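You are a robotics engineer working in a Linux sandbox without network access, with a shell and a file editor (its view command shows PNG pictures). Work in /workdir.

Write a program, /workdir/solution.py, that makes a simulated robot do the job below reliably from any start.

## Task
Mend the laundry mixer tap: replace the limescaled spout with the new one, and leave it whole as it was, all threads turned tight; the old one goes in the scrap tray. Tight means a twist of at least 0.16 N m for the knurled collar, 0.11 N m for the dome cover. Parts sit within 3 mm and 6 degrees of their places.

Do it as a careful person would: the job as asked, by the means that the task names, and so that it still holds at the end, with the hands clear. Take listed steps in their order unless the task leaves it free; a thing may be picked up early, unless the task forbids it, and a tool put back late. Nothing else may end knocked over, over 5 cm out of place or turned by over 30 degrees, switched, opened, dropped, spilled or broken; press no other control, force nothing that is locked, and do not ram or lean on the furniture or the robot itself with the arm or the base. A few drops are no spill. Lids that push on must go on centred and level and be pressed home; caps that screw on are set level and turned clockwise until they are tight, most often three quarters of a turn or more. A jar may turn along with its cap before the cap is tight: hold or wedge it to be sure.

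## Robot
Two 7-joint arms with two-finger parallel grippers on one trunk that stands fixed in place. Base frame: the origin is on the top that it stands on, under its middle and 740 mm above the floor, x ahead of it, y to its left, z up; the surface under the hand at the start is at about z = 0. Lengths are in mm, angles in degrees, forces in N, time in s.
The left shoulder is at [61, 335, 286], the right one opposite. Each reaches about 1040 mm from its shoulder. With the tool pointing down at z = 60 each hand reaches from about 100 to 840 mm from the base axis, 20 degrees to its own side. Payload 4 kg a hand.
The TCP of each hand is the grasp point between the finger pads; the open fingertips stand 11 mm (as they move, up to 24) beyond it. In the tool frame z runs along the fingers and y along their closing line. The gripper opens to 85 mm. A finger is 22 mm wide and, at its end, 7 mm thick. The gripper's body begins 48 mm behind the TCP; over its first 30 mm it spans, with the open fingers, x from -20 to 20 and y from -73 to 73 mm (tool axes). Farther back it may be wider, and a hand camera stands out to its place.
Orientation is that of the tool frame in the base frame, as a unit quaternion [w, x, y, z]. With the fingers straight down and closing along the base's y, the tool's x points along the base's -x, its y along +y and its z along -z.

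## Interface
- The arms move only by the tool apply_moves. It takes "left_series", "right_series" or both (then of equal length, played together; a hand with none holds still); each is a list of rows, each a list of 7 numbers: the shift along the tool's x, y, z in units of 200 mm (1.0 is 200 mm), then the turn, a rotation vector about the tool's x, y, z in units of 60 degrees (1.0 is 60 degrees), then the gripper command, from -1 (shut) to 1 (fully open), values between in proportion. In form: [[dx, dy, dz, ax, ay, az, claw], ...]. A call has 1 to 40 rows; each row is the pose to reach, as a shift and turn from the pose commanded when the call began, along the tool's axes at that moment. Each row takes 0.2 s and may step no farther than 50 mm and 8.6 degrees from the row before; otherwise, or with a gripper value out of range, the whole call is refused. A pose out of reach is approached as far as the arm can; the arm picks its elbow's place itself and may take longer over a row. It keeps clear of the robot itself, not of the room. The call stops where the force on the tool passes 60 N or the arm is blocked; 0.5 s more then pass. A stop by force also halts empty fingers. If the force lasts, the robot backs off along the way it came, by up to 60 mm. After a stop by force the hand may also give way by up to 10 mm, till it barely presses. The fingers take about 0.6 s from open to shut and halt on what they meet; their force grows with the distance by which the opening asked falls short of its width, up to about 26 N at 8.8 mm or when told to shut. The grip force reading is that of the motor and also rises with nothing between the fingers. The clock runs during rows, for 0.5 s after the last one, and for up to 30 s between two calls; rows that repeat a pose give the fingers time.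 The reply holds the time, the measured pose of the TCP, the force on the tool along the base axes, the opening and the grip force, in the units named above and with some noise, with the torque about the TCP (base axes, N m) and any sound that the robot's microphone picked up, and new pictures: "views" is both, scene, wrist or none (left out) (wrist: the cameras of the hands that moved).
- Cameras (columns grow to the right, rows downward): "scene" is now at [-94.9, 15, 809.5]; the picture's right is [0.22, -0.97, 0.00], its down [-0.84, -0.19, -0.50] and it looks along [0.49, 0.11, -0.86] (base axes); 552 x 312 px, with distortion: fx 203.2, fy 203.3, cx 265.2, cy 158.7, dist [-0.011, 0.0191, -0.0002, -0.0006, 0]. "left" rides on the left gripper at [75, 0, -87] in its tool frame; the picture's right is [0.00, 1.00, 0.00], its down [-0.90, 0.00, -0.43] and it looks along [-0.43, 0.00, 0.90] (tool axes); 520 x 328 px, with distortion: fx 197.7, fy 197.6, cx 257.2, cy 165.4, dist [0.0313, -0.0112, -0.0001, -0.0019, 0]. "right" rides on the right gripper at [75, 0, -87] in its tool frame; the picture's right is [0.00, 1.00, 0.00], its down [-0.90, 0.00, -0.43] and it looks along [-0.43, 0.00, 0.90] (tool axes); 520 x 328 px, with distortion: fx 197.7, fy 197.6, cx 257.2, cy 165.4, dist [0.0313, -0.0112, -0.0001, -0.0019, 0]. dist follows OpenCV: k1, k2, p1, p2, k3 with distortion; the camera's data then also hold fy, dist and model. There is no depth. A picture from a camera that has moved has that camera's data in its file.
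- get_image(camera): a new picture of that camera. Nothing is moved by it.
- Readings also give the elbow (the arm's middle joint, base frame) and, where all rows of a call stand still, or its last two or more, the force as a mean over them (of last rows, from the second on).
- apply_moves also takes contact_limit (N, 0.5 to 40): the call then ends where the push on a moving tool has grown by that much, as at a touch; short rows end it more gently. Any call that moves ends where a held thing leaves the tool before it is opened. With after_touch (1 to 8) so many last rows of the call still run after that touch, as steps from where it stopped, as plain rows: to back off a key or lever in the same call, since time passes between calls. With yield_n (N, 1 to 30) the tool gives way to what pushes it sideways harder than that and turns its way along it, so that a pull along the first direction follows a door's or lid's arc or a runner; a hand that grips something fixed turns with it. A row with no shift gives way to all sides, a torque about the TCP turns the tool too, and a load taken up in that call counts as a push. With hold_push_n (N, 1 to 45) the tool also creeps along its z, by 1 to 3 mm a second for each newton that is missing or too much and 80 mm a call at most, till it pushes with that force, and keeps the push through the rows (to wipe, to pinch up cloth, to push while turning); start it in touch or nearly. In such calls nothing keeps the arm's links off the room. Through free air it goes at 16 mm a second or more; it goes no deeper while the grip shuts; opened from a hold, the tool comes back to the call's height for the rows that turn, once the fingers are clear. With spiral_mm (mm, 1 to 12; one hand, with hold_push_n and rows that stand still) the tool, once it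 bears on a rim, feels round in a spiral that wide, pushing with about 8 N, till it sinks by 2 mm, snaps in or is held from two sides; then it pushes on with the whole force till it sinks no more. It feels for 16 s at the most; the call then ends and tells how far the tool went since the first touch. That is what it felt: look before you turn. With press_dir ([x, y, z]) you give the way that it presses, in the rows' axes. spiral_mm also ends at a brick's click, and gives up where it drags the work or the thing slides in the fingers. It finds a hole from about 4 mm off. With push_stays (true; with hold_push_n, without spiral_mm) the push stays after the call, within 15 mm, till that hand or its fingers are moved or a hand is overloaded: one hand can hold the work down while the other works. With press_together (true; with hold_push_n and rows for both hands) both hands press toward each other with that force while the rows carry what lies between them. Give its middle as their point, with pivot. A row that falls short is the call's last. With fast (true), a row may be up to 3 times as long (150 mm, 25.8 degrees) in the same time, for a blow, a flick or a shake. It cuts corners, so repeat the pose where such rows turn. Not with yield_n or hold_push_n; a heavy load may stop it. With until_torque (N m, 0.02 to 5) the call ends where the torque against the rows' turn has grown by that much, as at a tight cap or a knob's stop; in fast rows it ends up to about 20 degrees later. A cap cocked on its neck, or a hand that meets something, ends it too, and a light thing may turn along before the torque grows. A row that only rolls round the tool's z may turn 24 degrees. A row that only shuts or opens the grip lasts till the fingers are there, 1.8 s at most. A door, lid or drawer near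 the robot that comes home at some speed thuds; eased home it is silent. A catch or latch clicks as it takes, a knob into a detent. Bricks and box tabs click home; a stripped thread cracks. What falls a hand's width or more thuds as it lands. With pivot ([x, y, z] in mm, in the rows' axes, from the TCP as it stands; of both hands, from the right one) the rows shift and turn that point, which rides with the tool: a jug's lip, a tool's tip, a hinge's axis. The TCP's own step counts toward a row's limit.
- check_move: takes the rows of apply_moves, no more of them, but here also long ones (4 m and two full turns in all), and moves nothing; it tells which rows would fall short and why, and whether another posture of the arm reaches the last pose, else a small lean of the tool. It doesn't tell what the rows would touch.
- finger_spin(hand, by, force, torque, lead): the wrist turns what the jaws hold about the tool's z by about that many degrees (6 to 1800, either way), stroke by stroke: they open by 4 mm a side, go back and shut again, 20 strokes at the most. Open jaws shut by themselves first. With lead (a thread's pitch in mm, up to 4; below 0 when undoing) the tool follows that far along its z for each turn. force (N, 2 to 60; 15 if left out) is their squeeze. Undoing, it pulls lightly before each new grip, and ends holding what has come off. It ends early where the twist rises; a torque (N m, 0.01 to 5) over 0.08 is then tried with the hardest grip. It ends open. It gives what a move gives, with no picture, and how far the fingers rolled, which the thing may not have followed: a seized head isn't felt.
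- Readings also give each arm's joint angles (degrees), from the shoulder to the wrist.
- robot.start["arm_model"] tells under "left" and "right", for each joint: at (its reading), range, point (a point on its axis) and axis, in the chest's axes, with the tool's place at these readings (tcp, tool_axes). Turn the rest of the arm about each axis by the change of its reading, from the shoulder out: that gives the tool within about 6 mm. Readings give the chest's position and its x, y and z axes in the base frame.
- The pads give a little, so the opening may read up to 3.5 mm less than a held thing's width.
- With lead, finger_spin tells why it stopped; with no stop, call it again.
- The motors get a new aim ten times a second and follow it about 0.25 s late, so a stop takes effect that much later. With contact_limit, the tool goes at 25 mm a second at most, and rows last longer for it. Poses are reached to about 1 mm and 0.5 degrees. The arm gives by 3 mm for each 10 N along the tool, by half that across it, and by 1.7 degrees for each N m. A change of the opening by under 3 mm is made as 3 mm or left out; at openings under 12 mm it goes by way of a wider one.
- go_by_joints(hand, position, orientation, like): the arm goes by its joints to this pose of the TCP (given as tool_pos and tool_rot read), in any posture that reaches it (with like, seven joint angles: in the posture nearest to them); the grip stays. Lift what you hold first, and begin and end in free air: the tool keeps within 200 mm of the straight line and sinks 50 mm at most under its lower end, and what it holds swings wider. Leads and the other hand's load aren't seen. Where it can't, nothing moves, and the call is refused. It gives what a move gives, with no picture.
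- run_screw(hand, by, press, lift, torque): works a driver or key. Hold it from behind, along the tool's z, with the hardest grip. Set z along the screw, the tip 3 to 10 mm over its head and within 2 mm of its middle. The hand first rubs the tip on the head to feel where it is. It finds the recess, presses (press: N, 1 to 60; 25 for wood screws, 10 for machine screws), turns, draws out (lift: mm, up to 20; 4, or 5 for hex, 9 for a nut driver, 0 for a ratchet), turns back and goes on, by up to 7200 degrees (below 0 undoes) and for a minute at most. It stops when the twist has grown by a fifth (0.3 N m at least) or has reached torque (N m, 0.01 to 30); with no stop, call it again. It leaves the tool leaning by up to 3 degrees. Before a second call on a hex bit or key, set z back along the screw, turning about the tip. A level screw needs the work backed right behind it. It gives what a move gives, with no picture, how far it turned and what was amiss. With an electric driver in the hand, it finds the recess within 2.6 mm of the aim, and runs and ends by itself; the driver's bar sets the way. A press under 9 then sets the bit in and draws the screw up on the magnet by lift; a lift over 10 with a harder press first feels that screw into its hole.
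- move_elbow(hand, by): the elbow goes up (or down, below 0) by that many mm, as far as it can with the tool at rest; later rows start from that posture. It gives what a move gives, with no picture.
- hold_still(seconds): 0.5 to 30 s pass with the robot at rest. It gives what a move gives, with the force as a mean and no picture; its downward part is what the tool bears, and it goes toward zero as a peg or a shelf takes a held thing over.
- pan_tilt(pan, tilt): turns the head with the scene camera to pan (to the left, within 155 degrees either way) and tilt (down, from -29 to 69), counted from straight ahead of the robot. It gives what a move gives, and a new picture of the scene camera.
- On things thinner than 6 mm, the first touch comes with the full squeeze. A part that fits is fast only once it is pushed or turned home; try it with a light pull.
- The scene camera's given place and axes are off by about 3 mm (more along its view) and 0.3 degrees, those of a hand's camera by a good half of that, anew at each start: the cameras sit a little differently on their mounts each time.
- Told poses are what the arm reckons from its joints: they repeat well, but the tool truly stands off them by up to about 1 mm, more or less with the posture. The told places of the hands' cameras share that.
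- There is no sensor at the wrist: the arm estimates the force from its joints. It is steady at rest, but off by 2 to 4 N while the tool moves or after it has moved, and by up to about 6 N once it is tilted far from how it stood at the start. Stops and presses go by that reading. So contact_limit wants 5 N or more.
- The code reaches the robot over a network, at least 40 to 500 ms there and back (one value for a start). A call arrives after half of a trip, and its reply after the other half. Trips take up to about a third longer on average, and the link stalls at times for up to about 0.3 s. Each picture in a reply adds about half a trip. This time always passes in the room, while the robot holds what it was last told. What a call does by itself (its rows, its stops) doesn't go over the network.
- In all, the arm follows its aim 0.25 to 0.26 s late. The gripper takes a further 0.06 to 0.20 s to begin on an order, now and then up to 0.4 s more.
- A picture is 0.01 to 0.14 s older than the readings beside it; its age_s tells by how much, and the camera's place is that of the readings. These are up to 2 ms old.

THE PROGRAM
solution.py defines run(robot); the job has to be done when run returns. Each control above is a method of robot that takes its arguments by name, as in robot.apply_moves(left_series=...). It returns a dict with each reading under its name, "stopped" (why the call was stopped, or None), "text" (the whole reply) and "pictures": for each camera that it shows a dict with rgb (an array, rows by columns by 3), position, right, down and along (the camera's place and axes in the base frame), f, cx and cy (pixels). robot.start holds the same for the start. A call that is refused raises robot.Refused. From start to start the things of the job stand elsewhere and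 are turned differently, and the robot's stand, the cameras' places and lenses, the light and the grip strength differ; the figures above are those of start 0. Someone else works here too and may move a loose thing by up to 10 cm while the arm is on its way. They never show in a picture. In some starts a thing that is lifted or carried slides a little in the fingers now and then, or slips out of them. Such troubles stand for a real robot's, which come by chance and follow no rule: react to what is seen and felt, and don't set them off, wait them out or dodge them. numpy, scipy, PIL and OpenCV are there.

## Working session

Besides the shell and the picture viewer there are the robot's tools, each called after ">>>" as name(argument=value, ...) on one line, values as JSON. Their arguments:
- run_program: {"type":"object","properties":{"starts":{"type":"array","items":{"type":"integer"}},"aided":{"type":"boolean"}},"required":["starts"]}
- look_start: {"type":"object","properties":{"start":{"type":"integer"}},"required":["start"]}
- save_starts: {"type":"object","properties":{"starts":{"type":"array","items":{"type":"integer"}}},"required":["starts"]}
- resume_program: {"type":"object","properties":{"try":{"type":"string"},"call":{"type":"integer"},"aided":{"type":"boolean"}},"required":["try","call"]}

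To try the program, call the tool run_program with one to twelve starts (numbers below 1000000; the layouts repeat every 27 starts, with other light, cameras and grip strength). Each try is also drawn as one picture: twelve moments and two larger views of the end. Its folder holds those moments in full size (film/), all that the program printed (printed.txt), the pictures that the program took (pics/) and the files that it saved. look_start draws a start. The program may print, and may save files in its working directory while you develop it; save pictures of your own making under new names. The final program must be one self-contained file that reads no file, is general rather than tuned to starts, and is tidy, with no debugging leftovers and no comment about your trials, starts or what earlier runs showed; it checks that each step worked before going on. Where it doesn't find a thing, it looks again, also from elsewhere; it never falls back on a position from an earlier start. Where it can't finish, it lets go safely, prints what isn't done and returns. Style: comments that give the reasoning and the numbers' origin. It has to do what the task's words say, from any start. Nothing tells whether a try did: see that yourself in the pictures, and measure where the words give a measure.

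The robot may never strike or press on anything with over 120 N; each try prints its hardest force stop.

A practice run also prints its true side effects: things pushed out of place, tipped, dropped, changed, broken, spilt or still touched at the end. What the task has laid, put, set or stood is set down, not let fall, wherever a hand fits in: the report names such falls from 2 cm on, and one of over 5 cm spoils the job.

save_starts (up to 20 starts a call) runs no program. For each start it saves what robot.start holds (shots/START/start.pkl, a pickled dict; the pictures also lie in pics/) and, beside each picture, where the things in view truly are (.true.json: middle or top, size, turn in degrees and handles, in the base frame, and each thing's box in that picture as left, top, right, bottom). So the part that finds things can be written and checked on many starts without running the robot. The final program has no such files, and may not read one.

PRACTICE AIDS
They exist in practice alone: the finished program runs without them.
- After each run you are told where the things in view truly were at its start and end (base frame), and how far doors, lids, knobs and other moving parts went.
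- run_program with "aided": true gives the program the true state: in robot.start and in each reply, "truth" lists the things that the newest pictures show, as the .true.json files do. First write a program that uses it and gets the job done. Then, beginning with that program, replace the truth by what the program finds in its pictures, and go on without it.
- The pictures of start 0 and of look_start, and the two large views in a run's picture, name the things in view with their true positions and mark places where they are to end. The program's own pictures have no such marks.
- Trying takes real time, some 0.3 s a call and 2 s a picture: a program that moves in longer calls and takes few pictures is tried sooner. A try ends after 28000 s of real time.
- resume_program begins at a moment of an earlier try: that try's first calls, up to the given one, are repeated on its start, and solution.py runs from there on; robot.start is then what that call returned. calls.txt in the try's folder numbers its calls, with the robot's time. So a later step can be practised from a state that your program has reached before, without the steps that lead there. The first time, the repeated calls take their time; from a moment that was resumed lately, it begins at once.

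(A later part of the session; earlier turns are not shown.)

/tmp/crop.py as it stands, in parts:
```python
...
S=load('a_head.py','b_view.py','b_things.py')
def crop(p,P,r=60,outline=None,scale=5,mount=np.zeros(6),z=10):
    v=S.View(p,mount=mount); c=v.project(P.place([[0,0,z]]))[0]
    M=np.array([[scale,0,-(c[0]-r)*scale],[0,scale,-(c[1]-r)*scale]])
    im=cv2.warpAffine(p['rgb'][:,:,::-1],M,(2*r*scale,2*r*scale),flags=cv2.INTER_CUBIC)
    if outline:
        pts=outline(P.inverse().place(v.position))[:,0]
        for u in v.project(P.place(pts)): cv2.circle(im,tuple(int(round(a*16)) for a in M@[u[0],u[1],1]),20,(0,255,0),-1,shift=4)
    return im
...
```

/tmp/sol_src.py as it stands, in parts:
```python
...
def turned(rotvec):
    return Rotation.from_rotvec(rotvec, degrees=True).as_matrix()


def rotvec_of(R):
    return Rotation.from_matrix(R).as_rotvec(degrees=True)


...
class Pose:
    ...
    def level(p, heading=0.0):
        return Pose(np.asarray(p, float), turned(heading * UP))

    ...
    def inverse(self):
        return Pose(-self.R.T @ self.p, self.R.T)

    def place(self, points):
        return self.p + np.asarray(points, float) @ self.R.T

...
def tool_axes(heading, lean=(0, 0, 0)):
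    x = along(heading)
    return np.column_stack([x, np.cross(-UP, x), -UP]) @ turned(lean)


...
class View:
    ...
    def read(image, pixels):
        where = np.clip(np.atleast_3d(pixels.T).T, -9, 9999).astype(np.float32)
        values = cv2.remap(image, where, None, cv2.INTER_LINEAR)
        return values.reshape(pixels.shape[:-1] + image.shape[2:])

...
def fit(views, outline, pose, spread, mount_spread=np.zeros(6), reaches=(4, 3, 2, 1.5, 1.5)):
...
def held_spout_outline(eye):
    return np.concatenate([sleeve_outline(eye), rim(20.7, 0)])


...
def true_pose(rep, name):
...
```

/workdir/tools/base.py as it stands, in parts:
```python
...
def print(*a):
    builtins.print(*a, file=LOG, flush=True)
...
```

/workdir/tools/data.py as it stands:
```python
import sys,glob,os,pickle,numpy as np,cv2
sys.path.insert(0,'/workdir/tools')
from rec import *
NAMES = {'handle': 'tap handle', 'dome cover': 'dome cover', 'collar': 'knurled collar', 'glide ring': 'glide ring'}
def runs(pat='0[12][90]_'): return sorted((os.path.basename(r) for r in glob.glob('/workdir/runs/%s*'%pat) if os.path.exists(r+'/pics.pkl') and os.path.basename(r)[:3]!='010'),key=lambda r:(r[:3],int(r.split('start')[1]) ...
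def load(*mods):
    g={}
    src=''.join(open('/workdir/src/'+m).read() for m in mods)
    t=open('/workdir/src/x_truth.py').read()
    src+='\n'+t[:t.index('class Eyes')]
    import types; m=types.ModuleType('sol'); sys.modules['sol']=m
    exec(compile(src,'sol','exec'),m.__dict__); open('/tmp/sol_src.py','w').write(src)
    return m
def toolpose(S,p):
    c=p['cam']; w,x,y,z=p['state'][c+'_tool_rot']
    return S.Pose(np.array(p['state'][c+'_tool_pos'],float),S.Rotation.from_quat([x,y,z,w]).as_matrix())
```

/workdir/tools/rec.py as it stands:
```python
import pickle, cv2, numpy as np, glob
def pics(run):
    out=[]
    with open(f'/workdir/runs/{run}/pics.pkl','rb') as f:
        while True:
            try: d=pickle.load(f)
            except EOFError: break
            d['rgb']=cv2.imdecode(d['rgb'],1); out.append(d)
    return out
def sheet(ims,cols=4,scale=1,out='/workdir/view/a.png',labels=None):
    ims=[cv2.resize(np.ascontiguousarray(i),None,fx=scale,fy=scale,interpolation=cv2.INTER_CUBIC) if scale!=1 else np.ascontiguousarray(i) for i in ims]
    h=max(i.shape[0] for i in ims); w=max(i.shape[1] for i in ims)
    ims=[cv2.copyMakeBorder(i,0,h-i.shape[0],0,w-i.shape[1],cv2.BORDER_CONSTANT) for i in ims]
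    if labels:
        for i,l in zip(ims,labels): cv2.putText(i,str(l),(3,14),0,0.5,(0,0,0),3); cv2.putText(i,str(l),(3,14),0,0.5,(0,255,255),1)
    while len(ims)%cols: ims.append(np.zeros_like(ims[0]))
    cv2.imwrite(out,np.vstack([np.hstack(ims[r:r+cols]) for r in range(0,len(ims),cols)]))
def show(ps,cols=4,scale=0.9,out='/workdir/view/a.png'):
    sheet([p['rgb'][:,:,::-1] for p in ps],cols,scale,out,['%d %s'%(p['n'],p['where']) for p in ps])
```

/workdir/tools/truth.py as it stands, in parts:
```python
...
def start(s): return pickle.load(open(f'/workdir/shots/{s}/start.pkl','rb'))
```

View /workdir/view/a.png

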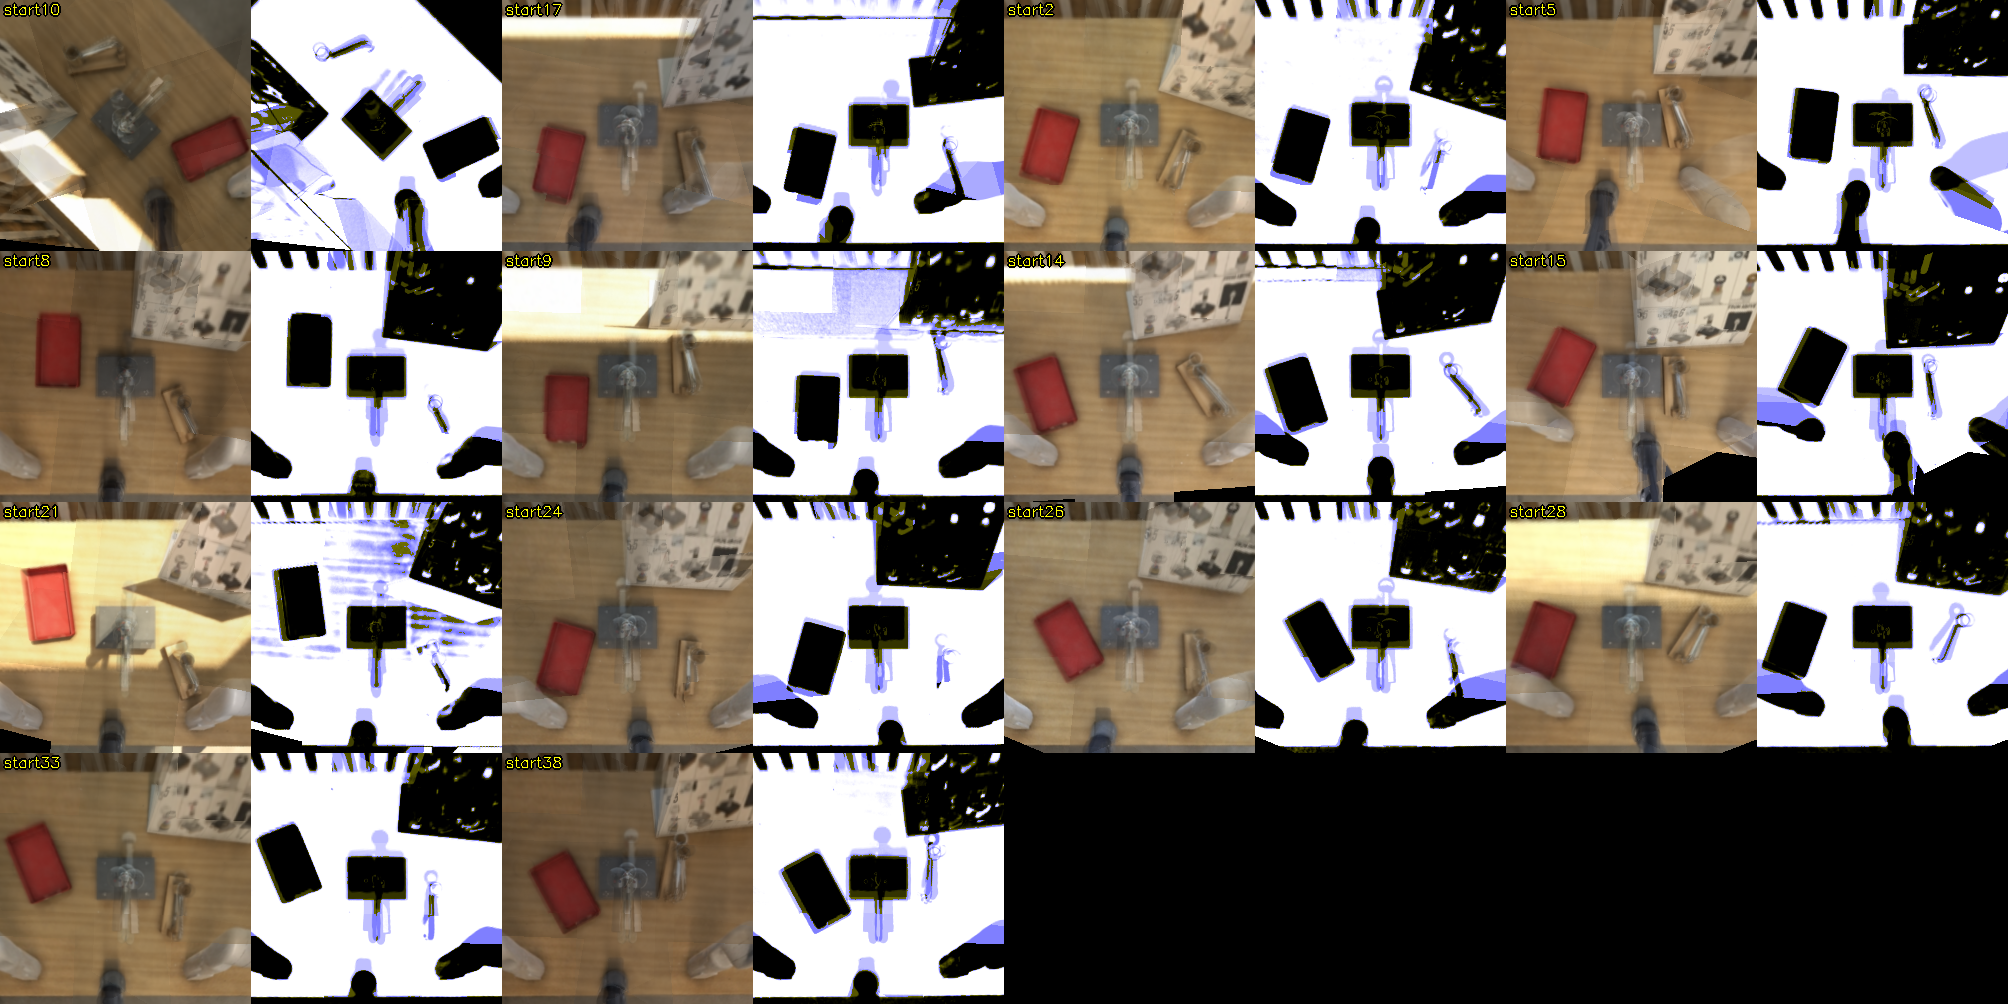

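```bash
cd /workdir && for s in 8 5 33; do echo == $s; grep -E "feel<(lay_down|put_on|fit_new|scrap|press)|SEAT|TRAYZ" -B1 runs/020_start$s/log.txt | grep -v pic | grep -v '^--' | sed -E 's/ J [-0-9 ]+/ /; s/ tl [-0-9. ]+F/ F/' | cut -c1-260; done
```

```text
== 8
HELD handle [-0.1 -0.   0.3] tilt 0 yaw 179.9 w 44.8
#31 t61 r move<feel<lay_down<do p 310.4 120.5 27.3 h 59.9 F 1.1 0.1 1.9 Mz 0.10 w 44.8 g 34 stopped in row 19 (right hand): the force on the tool changed by as much as was asked; the commanded pose now lies on the row's line, as far along as the tool got
HELD dome cover [ 0.1 -0.2 -0.8] tilt 0 yaw -82.3 w 47.7
#72 t135 r move<feel<lay_down<do p 180.4 100.3 23.5 h 74.7 F 1.5 -0.6 3.2 Mz 0.06 w 47.7 g 34 stopped in row 21 (right hand): the force on the tool changed by as much as was asked; the commanded pose now lies on the row's line, as far along as the tool got
HELD collar [ 0.2  0.1 -0.8] tilt 0 yaw 164.6 w 46.0
#131 t244 r move<feel<lay_down<do p 430.0 -349.7 23.1 h -2.4 F 1.9 0.6 1.4 Mz 0.11 w 46.0 g 34 stopped in row 21 (right hand): the force on the tool changed by as much as was asked; the commanded pose now lies on the row's line, as far along as the tool got
HELD glide ring [-0.2  0.1 -0. ] tilt 1 yaw -142.6 w 49.6
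#148 t275 r move<feel<lay_down<do p 350.1 -399.5 22.2 h -12.6 F -0.5 1.5 1.7 Mz 0.04 w 49.6 g 34 stopped in row 20 (right hand): the force on the tool changed by as much as was asked; the commanded pose now lies on the row's line, as far along as the tool got
#179 t325 l move<go<travel<scrap_old_spout p 520.2 205.4 75.6 h -0.6 F 1.2 -0.2 -1.7 Mz -0.19 w 20.7 g 34 
#180 t331 l move<feel<scrap_old_spout<do p 520.3 205.0 44.4 h -0.6 F 0.5 -1.3 -1.2 Mz -0.02 w 20.7 g 34 stopped in row 25 (left hand): the force on the tool changed by as much as was asked; the commanded pose now lies on the row's line, as far along as the too
TRAYZ -1.3
#203 t360 l move<line_up<fit_new_spout<do p 356.5 -50.8 229.9 h -0.5 F -0.6 -0.4 -1.7 Mz -0.04 w 20.7 g 34 
#204 t364 l move<feel<fit_new_spout<do p 356.5 -51.2 185.9 h -0.5 F 1.6 0.0 -1.9 Mz -0.04 w 20.7 g 34 stopped in row 17 (left hand): the force on the tool changed by as much as was asked; the commanded pose now lies on the row's line, as far along as the tool 
SEAT spout 56.4
#230 t398 r move<line_up<put_on<do p 421.3 -50.2 215.0 h 38.5 F 0.4 0.6 0.7 Mz 0.13 w 49.6 g 34 
#231 t401 r move<feel<put_on<do p 420.8 -49.8 191.6 h 38.5 F 1.3 3.0 -0.6 Mz -0.01 w 49.6 g 33 stopped in row 15 (right hand): the force on the tool changed by as much as was asked; the commanded pose now lies on the row's line, as far along as the tool got
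SEAT glide ring 38.6
#254 t428 r move<line_up<put_on<do p 420.1 -50.0 215.5 h 98.2 F 2.0 2.0 0.7 Mz 0.16 w 46.0 g 34 
#255 t431 r move<feel<put_on<do p 420.7 -49.9 196.6 h 98.3 F 1.7 2.2 0.1 Mz 0.06 w 46.0 g 34 stopped in row 12 (right hand): the force on the tool changed by as much as was asked; the commanded pose now lies on the row's line, as far along as the tool got
SEAT collar 34.6
#321 t541 r move<line_up<put_on<do p 420.1 -49.4 215.4 h 98.9 F 1.8 1.2 1.0 Mz 0.03 w 47.7 g 34 
#322 t546 r move<feel<put_on<do p 419.7 -49.8 177.3 h 98.9 F 0.3 0.9 1.4 Mz 0.11 w 47.7 g 34 stopped in row 22 (right hand): the force on the tool changed by as much as was asked; the commanded pose now lies on the row's line, as far along as the tool got
SEAT dome cover 3.3
#392 t642 r move<line_up<put_on<do p 419.6 -50.4 218.5 h 0.5 F 1.6 0.8 0.9 Mz 0.00 w 44.8 g 33 
#393 t646 r move<feel<put_on<do p 419.9 -50.0 198.5 h 0.5 F 1.5 1.5 1.5 Mz 0.10 w 44.8 g 34 stopped in row 13 (right hand): the force on the tool changed by as much as was asked; the commanded pose now lies on the row's line, as far along as the tool got
SEAT handle 0.5
#400 t652 r move<line_up<press_home<do p 419.8 -50.2 235.2 h 0.5 F 2.3 -0.6 0.3 Mz 0.12 w 0.0 g 28 
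#401 t655 r move<feel<press_home<do p 420.1 -49.9 222.6 h 0.5 F 2.4 -0.6 1.3 Mz 0.13 w 0.0 g 27 stopped in row 13 (right hand): the force on the tool changed by as much as was asked; the commanded pose now lies on the row's line, as far along as the tool got
== 5
HELD handle [ 2.6  0.4 -0.3] tilt 7 yaw -179.8 w 45.0
#29 t63 l move<feel<lay_down<do p 450.1 19.4 29.3 h -89.8 F -1.3 2.0 1.8 Mz 0.03 w 45.0 g 29 stopped in row 18 (left hand): the force on the tool changed by as much as was asked; the commanded pose now lies on the row's line, as far along as the tool got
HELD dome cover [ 0.3  0.  -0.4] tilt 0 yaw 175.0 w 47.7
#70 t140 l move<feel<lay_down<do p 559.8 19.6 23.3 h -32.0 F -0.4 1.6 3.6 Mz -0.13 w 47.7 g 29 stopped in row 21 (left hand): the force on the tool changed by as much as was asked; the commanded pose now lies on the row's line, as far along as the tool got
HELD collar [-0.3  0.2 -1.3] tilt 1 yaw 52.5 w 47.1
#129 t254 l move<feel<lay_down<do p 550.0 130.2 22.6 h -22.5 F -1.3 1.6 0.8 Mz -0.01 w 47.1 g 29 stopped in row 21 (left hand): the force on the tool changed by as much as was asked; the commanded pose now lies on the row's line, as far along as the tool got
HELD glide ring [-0.1 -0.1 -0.1] tilt 1 yaw 102.4 w 48.7
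#146 t287 l move<feel<lay_down<do p 490.9 209.2 21.9 h -16.6 F -1.4 2.2 1.9 Mz -0.19 w 48.7 g 26 stopped in row 21 (left hand): the force on the tool changed by as much as was asked; the commanded pose now lies on the row's line, as far along as the tool got
#177 t341 r move<go<travel<scrap_old_spout p 272.9 164.3 74.9 h -6.7 F 1.3 -0.2 -2.4 Mz 0.03 w 20.8 g 28 
#178 t347 r move<feel<scrap_old_spout<do p 273.3 164.8 44.2 h -6.7 F -0.1 -2.8 -1.0 Mz -0.06 w 20.8 g 29 stopped in row 25 (right hand): the force on the tool changed by as much as was asked; the commanded pose now lies on the row's line, as far along as the t
TRAYZ -1.0
#201 t377 r move<line_up<fit_new_spout<do p 207.0 -100.5 228.7 h -0.6 F 1.4 0.3 -0.9 Mz 0.02 w 20.8 g 29 
#202 t384 r move<feel<fit_new_spout<do p 206.1 -100.5 139.6 h -0.5 F 1.0 -1.0 0.1 Mz 0.22 w 20.8 g 28 
#203 t387 r move<feel<fit_new_spout<do p 206.2 -100.3 129.5 h -0.5 F 0.8 -2.8 -0.5 Mz 0.21 w 20.8 g 29 stopped in row 10 (right hand): the force on the tool changed by as much as was asked; the commanded pose now lies on the row's line, as far along as the too
SEAT spout 1.6
#240 t440 l move<line_up<put_on<do p 270.8 -101.0 215.5 h -64.3 F -0.7 0.8 3.1 Mz -0.13 w 49.3 g 28 
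#241 t447 l move<feel<put_on<do p 270.9 -100.8 153.8 h -64.2 F -2.3 2.3 8.3 Mz -0.02 w 49.3 g 29 
SEAT glide ring 0.3
#264 t477 l move<line_up<put_on<do p 269.1 -101.1 216.6 h -4.7 F 0.0 1.0 2.8 Mz 0.00 w 47.1 g 28 
#265 t483 l move<feel<put_on<do p 269.9 -100.0 167.2 h -4.6 F -2.1 5.6 3.8 Mz -0.15 w 46.8 g 28 stopped in row 27 (left hand): the force on the tool changed by as much as was asked; the commanded pose now lies on the row's line, as far along as the tool got
SEAT collar 4.3
#335 t598 l move<line_up<put_on<do p 270.3 -100.0 216.7 h -3.9 F -0.1 2.0 1.3 Mz 0.08 w 47.7 g 28 
#336 t604 l move<feel<put_on<do p 270.3 -100.2 178.7 h -3.9 F -0.6 2.5 2.1 Mz -0.03 w 47.1 g 28 stopped in row 23 (left hand): the force on the tool changed by as much as was asked; the commanded pose now lies on the row's line, as far along as the tool got
SEAT dome cover 3.4
#388 t692 l move<line_up<put_on<do p 269.5 -100.7 218.8 h 0.3 F -0.9 0.7 -0.1 Mz -0.18 w 45.0 g 29 
#389 t695 l move<feel<put_on<do p 269.5 -100.1 198.5 h 0.3 F -1.7 1.9 2.8 Mz -0.04 w 45.0 g 28 stopped in row 13 (left hand): the force on the tool changed by as much as was asked; the commanded pose now lies on the row's line, as far along as the tool got
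SEAT handle 0.5
#396 t702 l move<line_up<press_home<do p 270.0 -99.8 234.6 h 0.3 F -0.7 2.0 2.2 Mz -0.13 w 0.0 g 23 
#397 t706 l move<feel<press_home<do p 270.3 -100.3 222.3 h 0.3 F -2.2 0.9 2.6 Mz -0.09 w 0.0 g 19 stopped in row 12 (left hand): the force on the tool changed by as much as was asked; the commanded pose now lies on the row's line, as far along as the tool got
== 33
HELD handle [0.4 0.1 0.2] tilt 0 yaw -179.8 w 44.9
#29 t61 l move<feel<lay_down<do p 559.5 80.2 26.9 h -29.8 F -0.6 -0.4 0.8 Mz 0.18 w 44.9 g 29 stopped in row 21 (left hand): the force on the tool changed by as much as was asked; the commanded pose now lies on the row's line, as far along as the tool got
HELD dome cover [-0.1 -0.4 -0.7] tilt 0 yaw 74.2 w 46.5
#76 t146 l move<feel<lay_down<do p 320.1 120.1 23.1 h -39.8 F -0.8 -1.2 1.3 Mz 0.17 w 46.5 g 29 stopped in row 19 (left hand): the force on the tool changed by as much as was asked; the commanded pose now lies on the row's line, as far along as the tool got
HELD collar [-0.1 -0.2 -0.7] tilt 0 yaw 74.6 w 45.9
#135 t256 l move<feel<lay_down<do p 199.8 80.3 23.2 h -61.4 F -0.6 -0.1 1.0 Mz 0.02 w 45.9 g 29 stopped in row 20 (left hand): the force on the tool changed by as much as was asked; the commanded pose now lies on the row's line, as far along as the tool got
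HELD glide ring [ 0.1 -0.2 -0.4] tilt 1 yaw 131.4 w 49.2
#152 t288 l move<feel<lay_down<do p 611.2 169.5 21.9 h -16.6 F -1.1 -2.1 7.0 Mz 0.18 w 48.8 g 28 
```

```bash
cd /workdir && cat > /tmp/t8.py <<'EOF'
import sys,time; sys.path.insert(0,'/workdir/tools'); sys.path.insert(0,'/tmp')
from data import *
from crop import crop,S
import re
M=pickle.load(open('/tmp/mounts.pkl','rb'))
np.set_printoptions(linewidth=200,suppress=True,precision=1)
def tube_grip(roll):
    R = S.tool_axes(180) @ S.turned(roll * S.TUBE_AXIS)
    return S.Pose(S.TUBE_GRIP - 9 * R[:, 2], R)
ims=[]
for r in runs():
    log=open(f'/workdir/runs/{r}/log.txt').read(); pl=re.findall(r'PLAN (\w+) (-?\d+)',log)
    if len(pl)<2: continue
    held=tube_grip(int(pl[1][1])).inverse()
    smp=S.held_spout_outline(None); smp=np.stack([held.place(smp[:,0]),smp[:,1]@held.R.T],1)
    for p in [p for p in pics(r) if 'held_spout<fit' in p['where']][:2]:
        m=M[r,p['cam']]*[1,1,0,1,1,1]
        v=S.View(p,21,mount=m); H=toolpose(S,p)
        res=[S.fit([v],lambda e:smp,H@S.Pose.level([0,0,dz]),[2,0.7,2.5,1.5,3,0.7],reaches=(5,4,3,2,1.5,1.5)) for dz in (0,4,8)]
        P,sup,_=max(res,key=lambda x:x[1]); Q=P@held; N=H@held
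        d=N.inverse()@Q; T=N.inverse()@S.true_pose(p,'new spout')
        print(r,pl[1][1],[round(x[1],2) for x in res],d.p,S.rotvec_of(d.R),' true',T.p,S.rotvec_of(T.R))
        ims.append(crop(p,Q,70,S.held_spout_outline,scale=2,mount=m,z=52))
sheet(ims,6)
EOF
python /tmp/t8.py
```

```text
019_start10 0 [0.74, 0.41, 0.38] [-1.5  1.1  0.3] [ 0.2 -0.5 -0.5]  true [-1.4  0.8  0.7] [ 0.2 -0.  -0. ]
019_start10 0 [0.75, 0.48, 0.47] [1.5 0.6 0.7] [ 0.1 -4.3 -0.3]  true [-0.2  1.   1.1] [0.3 0.1 0. ]
019_start17 18 [0.34, 0.65, 0.61] [ 2.5 -2.  -2.9] [-0.5 -0.5  0.4]  true [ 0.9 -0.1 -0.2] [-0.1  0.1 -0.2]
019_start17 18 [0.68, 0.7, 0.68] [ 1.9 -1.  -1.8] [-0.8 -0.2 -0.1]  true [ 0.9 -1.   0.9] [-0.2  0.1 -0.2]
020_start2 0 [0.37, 0.69, 0.71] [ 1.6 -0.1 -5.3] [ 0.3 -0.5  0.2]  true [-0.3 -0.3 -1.1] [-0.1  1.1  0.1]
020_start2 0 [0.77, 0.78, 0.78] [ 1.2  0.1 -4.2] [ 0.4 -0.6  0.1]  true [ 0.3 -0.2 -1.7] [0.  0.2 0. ]
020_start5 0 [0.71, 0.71, 0.4] [-1.  -0.1  0.6] [ 0.1 -0.3  0.1]  true [ 0.7 -0.1 -0.5] [-0.  -0.1 -0.1]
020_start5 0 [0.81, 0.82, 0.55] [-0.8 -0.1  1.4] [ 0.2 -0.4  0.1]  true [ 0.7 -1.7  0.2] [0.1 0.1 0.8]
020_start8 0 [0.37, 0.37, 0.44] [ 3.  -0.1 -6.7] [ 0.2 -4.2  0.2]  true [ 0.5 -0.7 -0.7] [-0.1  0.   0.2]
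020_start8 0 [0.45, 0.44, 0.52] [ 3.   0.1 -5.9] [ 0.2 -4.8  0. ]  true [ 1.7 -1.1 -1.7] [-0.3 -0.2  0.1]
020_start9 0 [0.63, 0.38, 0.4] [ 1.1 -1.4  0.8] [-2.1 -3.4 -0.2]  true [ 0.3  0.9 -0.1] [ 0.3 -0.5 -0.1]
020_start9 0 [0.66, 0.53, 0.49] [ 1.7 -0.5  1.5] [-1.  -4.3 -0.2]  true [-0.1  1.  -0.3] [ 0.1 -0.1 -0.3]
020_start14 0 [0.71, 0.74, 0.74] [-0.3 -0.5 -1.9] [ 0.  -0.5  0.3]  true [ 0.7 -0.4 -1.8] [-0.1 -0.3  0. ]
020_start14 0 [0.86, 0.86, 0.86] [ 0.1 -0.1 -1.4] [ 0.3 -1.   0.1]  true [ 0.9 -0.3 -1.5] [ 0.3 -0.5  0.5]
020_start15 0 [0.35, 0.4, 0.42] [ 0.6 -0.  -8.5] [-0.1 -0.4 -0. ]  true [-1.3  0.4  1.3] [ 0.1  1.1 -0. ]
020_start15 0 [0.43, 0.49, 0.52] [ 2.6 -1.3 -8.1] [-1.  -3.1  0.2]  true [-1.  -0.1  0.6] [0.2 1.  0.1]
020_start21 0 [0.81, 0.81, 0.44] [-1.6 -1.  -2.4] [-0.2  0.   0.4]  true [-0.3  0.4 -1.3] [-0.1  0.2  0.2]
020_start21 0 [0.88, 0.9, 0.43] [-1.3 -0.7 -2.4] [-0.1 -0.1  0.3]  true [-0.3  0.6 -1.6] [-0.1 -0.2  0.1]
020_start24 0 [0.84, 0.84, 0.84] [ 1.2 -0.3 -1.8] [-0.  -0.5  0.2]  true [ 1.3 -1.  -1.5] [-0.1 -0.2 -0.2]
020_start24 0 [0.82, 0.82, 0.83] [ 0.9  0.1 -1.8] [ 0.  -0.6 -0. ]  true [ 1.1 -0.  -1.1] [ 0.3 -0.  -0.2]
020_start26 12 [0.66, 0.65, 0.37] [-0.1  1.2  1.1] [2.  0.6 0.2]  true [0.4 0.3 0.4] [ 0.3 -0.1 -0.3]
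020_start26 12 [0.74, 0.74, 0.47] [ 0.5 -1.   0.8] [-0.  -0.3  0.6]  true [ 1.1 -1.4  1.7] [0.2 0.1 0.2]
020_start28 0 [0.7, 0.7, 0.39] [-0.   1.  -0.7] [ 0.1 -0.5 -0.5]  true [-0.1  0.1  0. ] [ 0.1 -0.2 -0.1]
020_start28 0 [0.68, 0.67, 0.46] [ 2.7  0.4 -1. ] [-0.9 -3.8 -0.6]  true [-0.3  1.2  0.1] [ 0.5 -0.2 -0.2]
020_start38 0 [0.8, 0.8, 0.79] [ 0.3  0.3 -2.7] [-0.3 -0.3 -0.2]  true [ 0.9 -0.1 -1.6] [-0.2 -0.1 -0.1]
020_start38 0 [0.85, 0.86, 0.87] [ 0.3  0.1 -2. ] [-0.2 -0.5 -0.2]  true [ 0.9 -0.2 -1.7] [ 0.1 -0.1  0.1]
```

View /workdir/view/a.png

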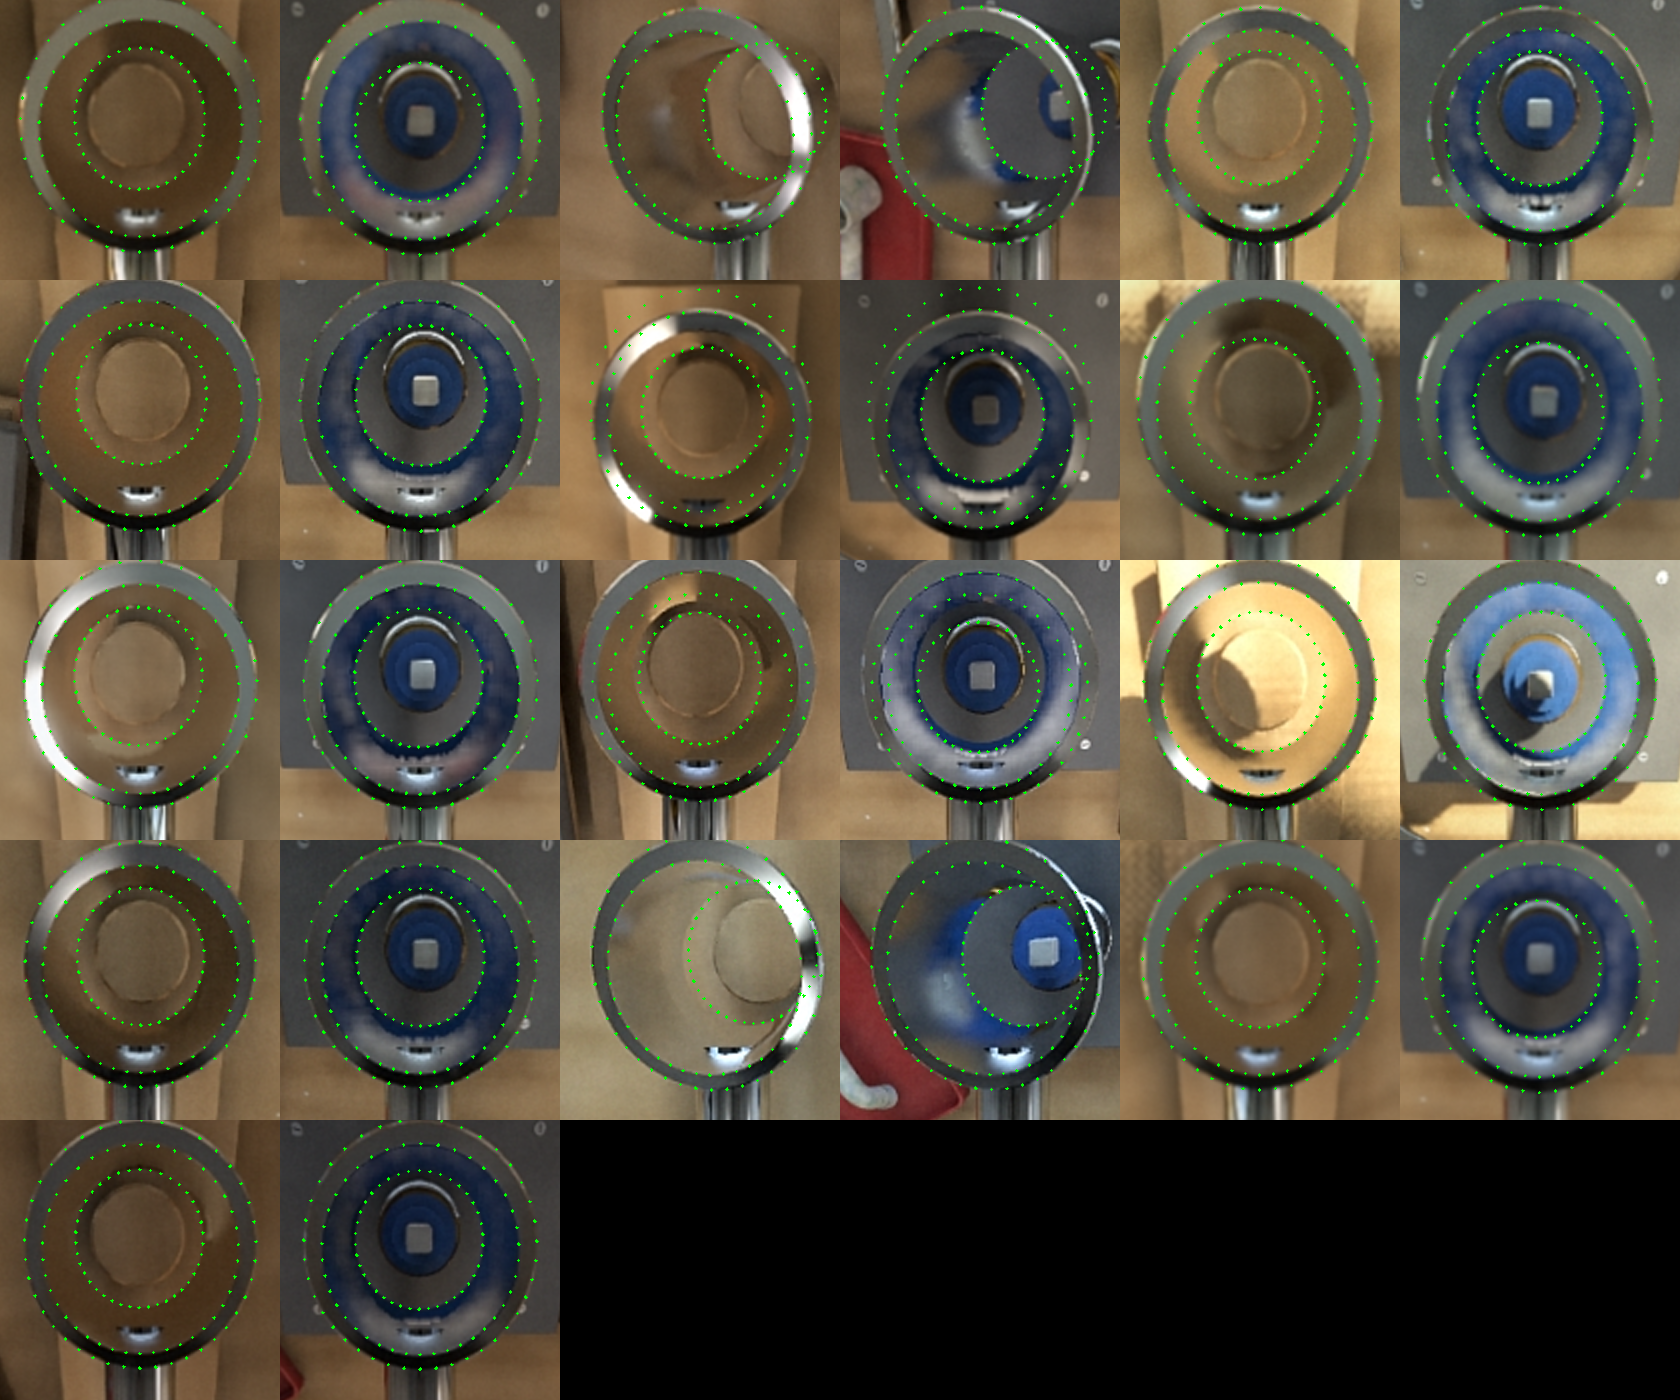

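```bash
cd /workdir && python - <<'EOF'
import pickle
st=pickle.load(open('runs/020_start5/start.pkl','rb'))
print([j['range'] for j in st['arm_model']['left']['joints']] if 'joints' in st['arm_model']['left'] else st['arm_model']['left'])
EOF
grep -h PART runs/019*/log.txt runs/020*/log.txt | awk '{$1="";print}' | grep -E '[ [-][1-9][0-9]\.' ; grep -h -E "stopped|fall short|out of reach" runs/020*/log.txt | sed -E 's/.*(stopped.*|out of reach.*|fall short.*)/\1/; s/[0-9]+/N/g' | cut -c1-220 | sort | uniq -c | sort -rn | head
```

```text
{'at': [29.38, 27.43, -14.67, 56.43, 6.75, 96.81, 138.33], 'range': [[-175.0, 175.0], [-126.0, 126.0], [-175.0, 175.0], [2.0, 145.0], [-175.0, 175.0], [-117.0, 117.0], [-175.0, 175.0]], 'point': [[60.0, 330.0, -128.3], [62.6, 334.7, 0.0], [150.2, 292.7, 186.8], [230.4, 240.5, 374.2], [380.7, 98.3, 399.9], [459.2, 28.2, 412.5], [459.2, 28.0, 245.1]], 'axis': [[0.0, 0.0, -1.0], [0.4907, 0.8714, 0.0], [0.4014, -0.226, 0.8876], [0.6706, 0.7326, -0.1167], [0.7418, -0.6599, 0.1195], [0.6647, 0.7471, 0.0], [0.0007, -0.0006, -1.0]], 'slides': [False, False, False, False, False, False, False], 'tcp': [459.3, 27.9, 103.0], 'tool_axes': [[-1.0, -0.0002, -0.0007], [-0.0002, 1.0, -0.0006], [0.0007, -0.0006, -1.0]]}
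 collar [ 0. -84. -0.] 0
 collar [ 33. -45. 0.] 0
 glide ring [81. 54. 0.] 0
     94 stopped in row N (left hand): the force on the tool changed by as much as was asked; the commanded pose now lies on the row's line, as far along as the tool got
     29 stopped in row N (right hand): the force on the tool changed by as much as was asked; the commanded pose now lies on the row's line, as far along as the tool got
     28 stopped in row N (left hand): the torque grew by the amount asked; the commanded pose is now the measured one
     19 out of reach, approached as far as the arm can: row N
      7 stopped in row N (right hand): the torque grew by the amount asked; the commanded pose is now the measured one
      1 fall short: row N, N, N, N (row N: joint N, N at its end (N is at the shoulder); short by N.N mm and N.N degrees; another posture of the arm reaches the last pose)
```

```bash
cd /workdir && grep -E "out of reach" runs/020*/log.txt | sed -E 's/ tl [-0-9. ]+F/ F/' | cut -c1-230 | head -20; cat > /tmp/t9.py <<'EOF'
import sys,time; sys.path.insert(0,'/workdir/tools')
from data import *
S=load('a_head.py')
for r in runs():
    last={}
    for p in pics(r):
        for t in p['truth']:
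            if 'centre' not in t: continue
            n=t['name']; c=np.array(t['centre'])
            if n in last and last[n]['foot_top_z'][0]<3 and t['foot_top_z'][0]<3 and 'part<' in p['where'] and 'lay_down' not in p['where'] and np.linalg.norm(c-last[n]['centre'])>8: print(r,p['n'],p['where'],n,last[n]['centre'],last[n]['yaw'],t['centre'],t['yaw'])
            last[n]=t
EOF
python /tmp/t9.py
```

```text
runs/020_start14/log.txt:#190 t388 r lift_elbow<travel<fit_new_spout<do p 415.4 1.9 290.6 h -177.5 F 0.1 -0.6 -1.3 Mz -0.02 w 85.1 g 0 J 38 26 -9 77 4 78 136 right hand out of reach, approached as far as the arm can: row 1
runs/020_start14/log.txt:#234 t466 l lift_elbow<travel<put_on<do p 369.6 0.0 231.1 h -47.3 F 0.9 -2.3 -1.7 Mz -0.06 w 49.2 g 41 J 27 26 -29 90 14 67 -12 left hand out of reach, approached as far as the arm can: row 1
runs/020_start15/log.txt:#364 t639 l lift_elbow<travel<put_on<do p 269.6 49.9 235.4 h -179.8 F 0.9 -1.2 -2.2 Mz 0.02 w 44.9 g 25 J 19 15 -42 108 12 62 114 left hand out of reach, approached as far as the arm can: row 1
runs/020_start2/log.txt:#161 t327 r lift_elbow<travel<scrap_old_spout<do p 464.5 -55.2 289.3 h 173.5 F 0.5 -1.2 0.6 Mz 0.22 w 85.3 g 0 J 16 29 -30 76 14 79 128 right hand out of reach, approached as far as the arm can: row 1
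runs/020_start2/log.txt:#185 t377 r lift_elbow<travel<park<plan_spout p 300.4 -439.8 420.2 h -23.8 F 0.5 -1.0 0.3 Mz -0.04 w 44.7 g 0 J 21 -10 37 93 6 95 -8 right hand out of reach, approached as far as the arm can: row 1
runs/020_start21/log.txt:#15 t32 r lift_elbow<travel<take_off<do p 464.5 -55.3 290.1 h 173.5 F 0.7 -0.3 1.2 Mz 0.01 w 85.0 g 0 J 16 29 -30 76 14 79 128 right hand out of reach, approached as far as the arm can: row 1
runs/020_start26/log.txt:#400 t748 l lift_elbow<travel<park<do p 297.1 439.3 419.5 h 24.0 F 1.3 -1.9 -0.8 Mz 0.12 w 85.0 g 0 J 20 -10 36 93 6 95 -8 left hand out of reach, approached as far as the arm can: row 1
runs/020_start28/log.txt:#16 t36 l lift_elbow<travel<take_off<do p 372.3 5.0 290.2 h 92.3 F -0.4 -0.4 0.7 Mz 0.12 w 85.2 g 0 J 48 20 3 85 -1 75 -137 left hand out of reach, approached as far as the arm can: row 1
runs/020_start28/log.txt:#171 t313 l lift_elbow<travel<park<plan_spout p 300.2 439.9 419.9 h 24.0 F -1.1 -0.5 1.3 Mz 0.00 w 44.9 g 0 J 19 -10 35 93 6 95 -8 left hand out of reach, approached as far as the arm can: row 1
runs/020_start28/log.txt:#181 t332 r lift_elbow<travel<fit_new_spout<do p 413.6 55.7 290.6 h -173.7 F -1.4 -0.8 0.2 Mz 0.23 w 85.2 g 0 J 48 30 0 69 -0 81 139 right hand out of reach, approached as far as the arm can: row 1
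runs/020_start28/log.txt:#209 t376 r lift_elbow<travel<park<use p 300.9 -440.3 418.5 h -23.7 F -0.6 0.3 1.3 Mz -0.10 w 44.9 g 0 J 30 -12 43 93 8 95 -10 right hand out of reach, approached as far as the arm can: row 1
runs/020_start28/log.txt:#400 t658 l lift_elbow<travel<park<do p 301.4 440.6 419.6 h 23.5 F 0.1 -1.4 1.3 Mz 0.03 w 84.8 g 0 J 24 -10 39 93 7 95 -9 left hand out of reach, approached as far as the arm can: row 1
runs/020_start38/log.txt:#3 t9 r lift_elbow<travel<park<survey p 400.9 -225.8 365.5 h 180.0 F 0.6 -1.3 -0.2 Mz -0.02 w 85.1 g 0 J -27 11 -53 88 9 85 154 right hand out of reach, approached as far as the arm can: row 1
runs/020_start38/log.txt:#167 t316 r lift_elbow<travel<scrap_old_spout<do p 465.1 -55.2 289.9 h 173.3 F -0.3 -1.1 -0.6 Mz -0.05 w 85.1 g 0 J 18 28 -27 76 13 79 129 right hand out of reach, approached as far as the arm can: row 1
runs/020_start5/log.txt:#411 t723 l lift_elbow<travel<park<do p 299.6 439.5 420.6 h 23.8 F -1.9 0.3 0.3 Mz -0.14 w 85.2 g 0 J 35 -13 46 93 10 96 -13 left hand out of reach, approached as far as the arm can: row 1
runs/020_start8/log.txt:#16 t33 r lift_elbow<travel<take_off<do p 464.6 -55.1 289.8 h 173.3 F 0.5 0.7 3.0 Mz 0.00 w 85.1 g 0 J 23 27 -18 76 8 78 133 right hand out of reach, approached as far as the arm can: row 1
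runs/020_start8/log.txt:#211 t374 l lift_elbow<travel<park<use p 301.5 440.7 419.0 h 23.4 F 0.2 -0.7 0.3 Mz -0.20 w 44.8 g 0 J 1 -8 22 93 3 95 -3 left hand out of reach, approached as far as the arm can: row 1
runs/020_start9/log.txt:#167 t308 r lift_elbow<travel<scrap_old_spout<do p 464.4 -54.0 291.0 h 173.3 F -1.0 1.0 -0.1 Mz -0.26 w 85.3 g 0 J 23 27 -17 76 8 78 133 right hand out of reach, approached as far as the arm can: row 1
runs/020_start9/log.txt:#217 t389 r lift_elbow<travel<park<use p 299.7 -440.4 418.2 h -23.5 F 0.1 1.3 0.6 Mz 0.00 w 44.6 g 0 J 6 -8 26 93 3 94 -4 right hand out of reach, approached as far as the arm can: row 1
019_start10 251 look<part<locate<pick_up knurled collar [467.0, -127.0, 6.0] 71.0 [467.0, -211.0, 6.0] 74.0
019_start17 227 look<part<pick_up<do knurled collar [430.0, 130.0, 6.0] -6.0 [463.0, 85.0, 6.0] -11.0
020_start5 224 look<part<locate<pick_up glide ring [490.0, 209.0, 4.0] -30.0 [571.0, 263.0, 4.0] -30.0
```

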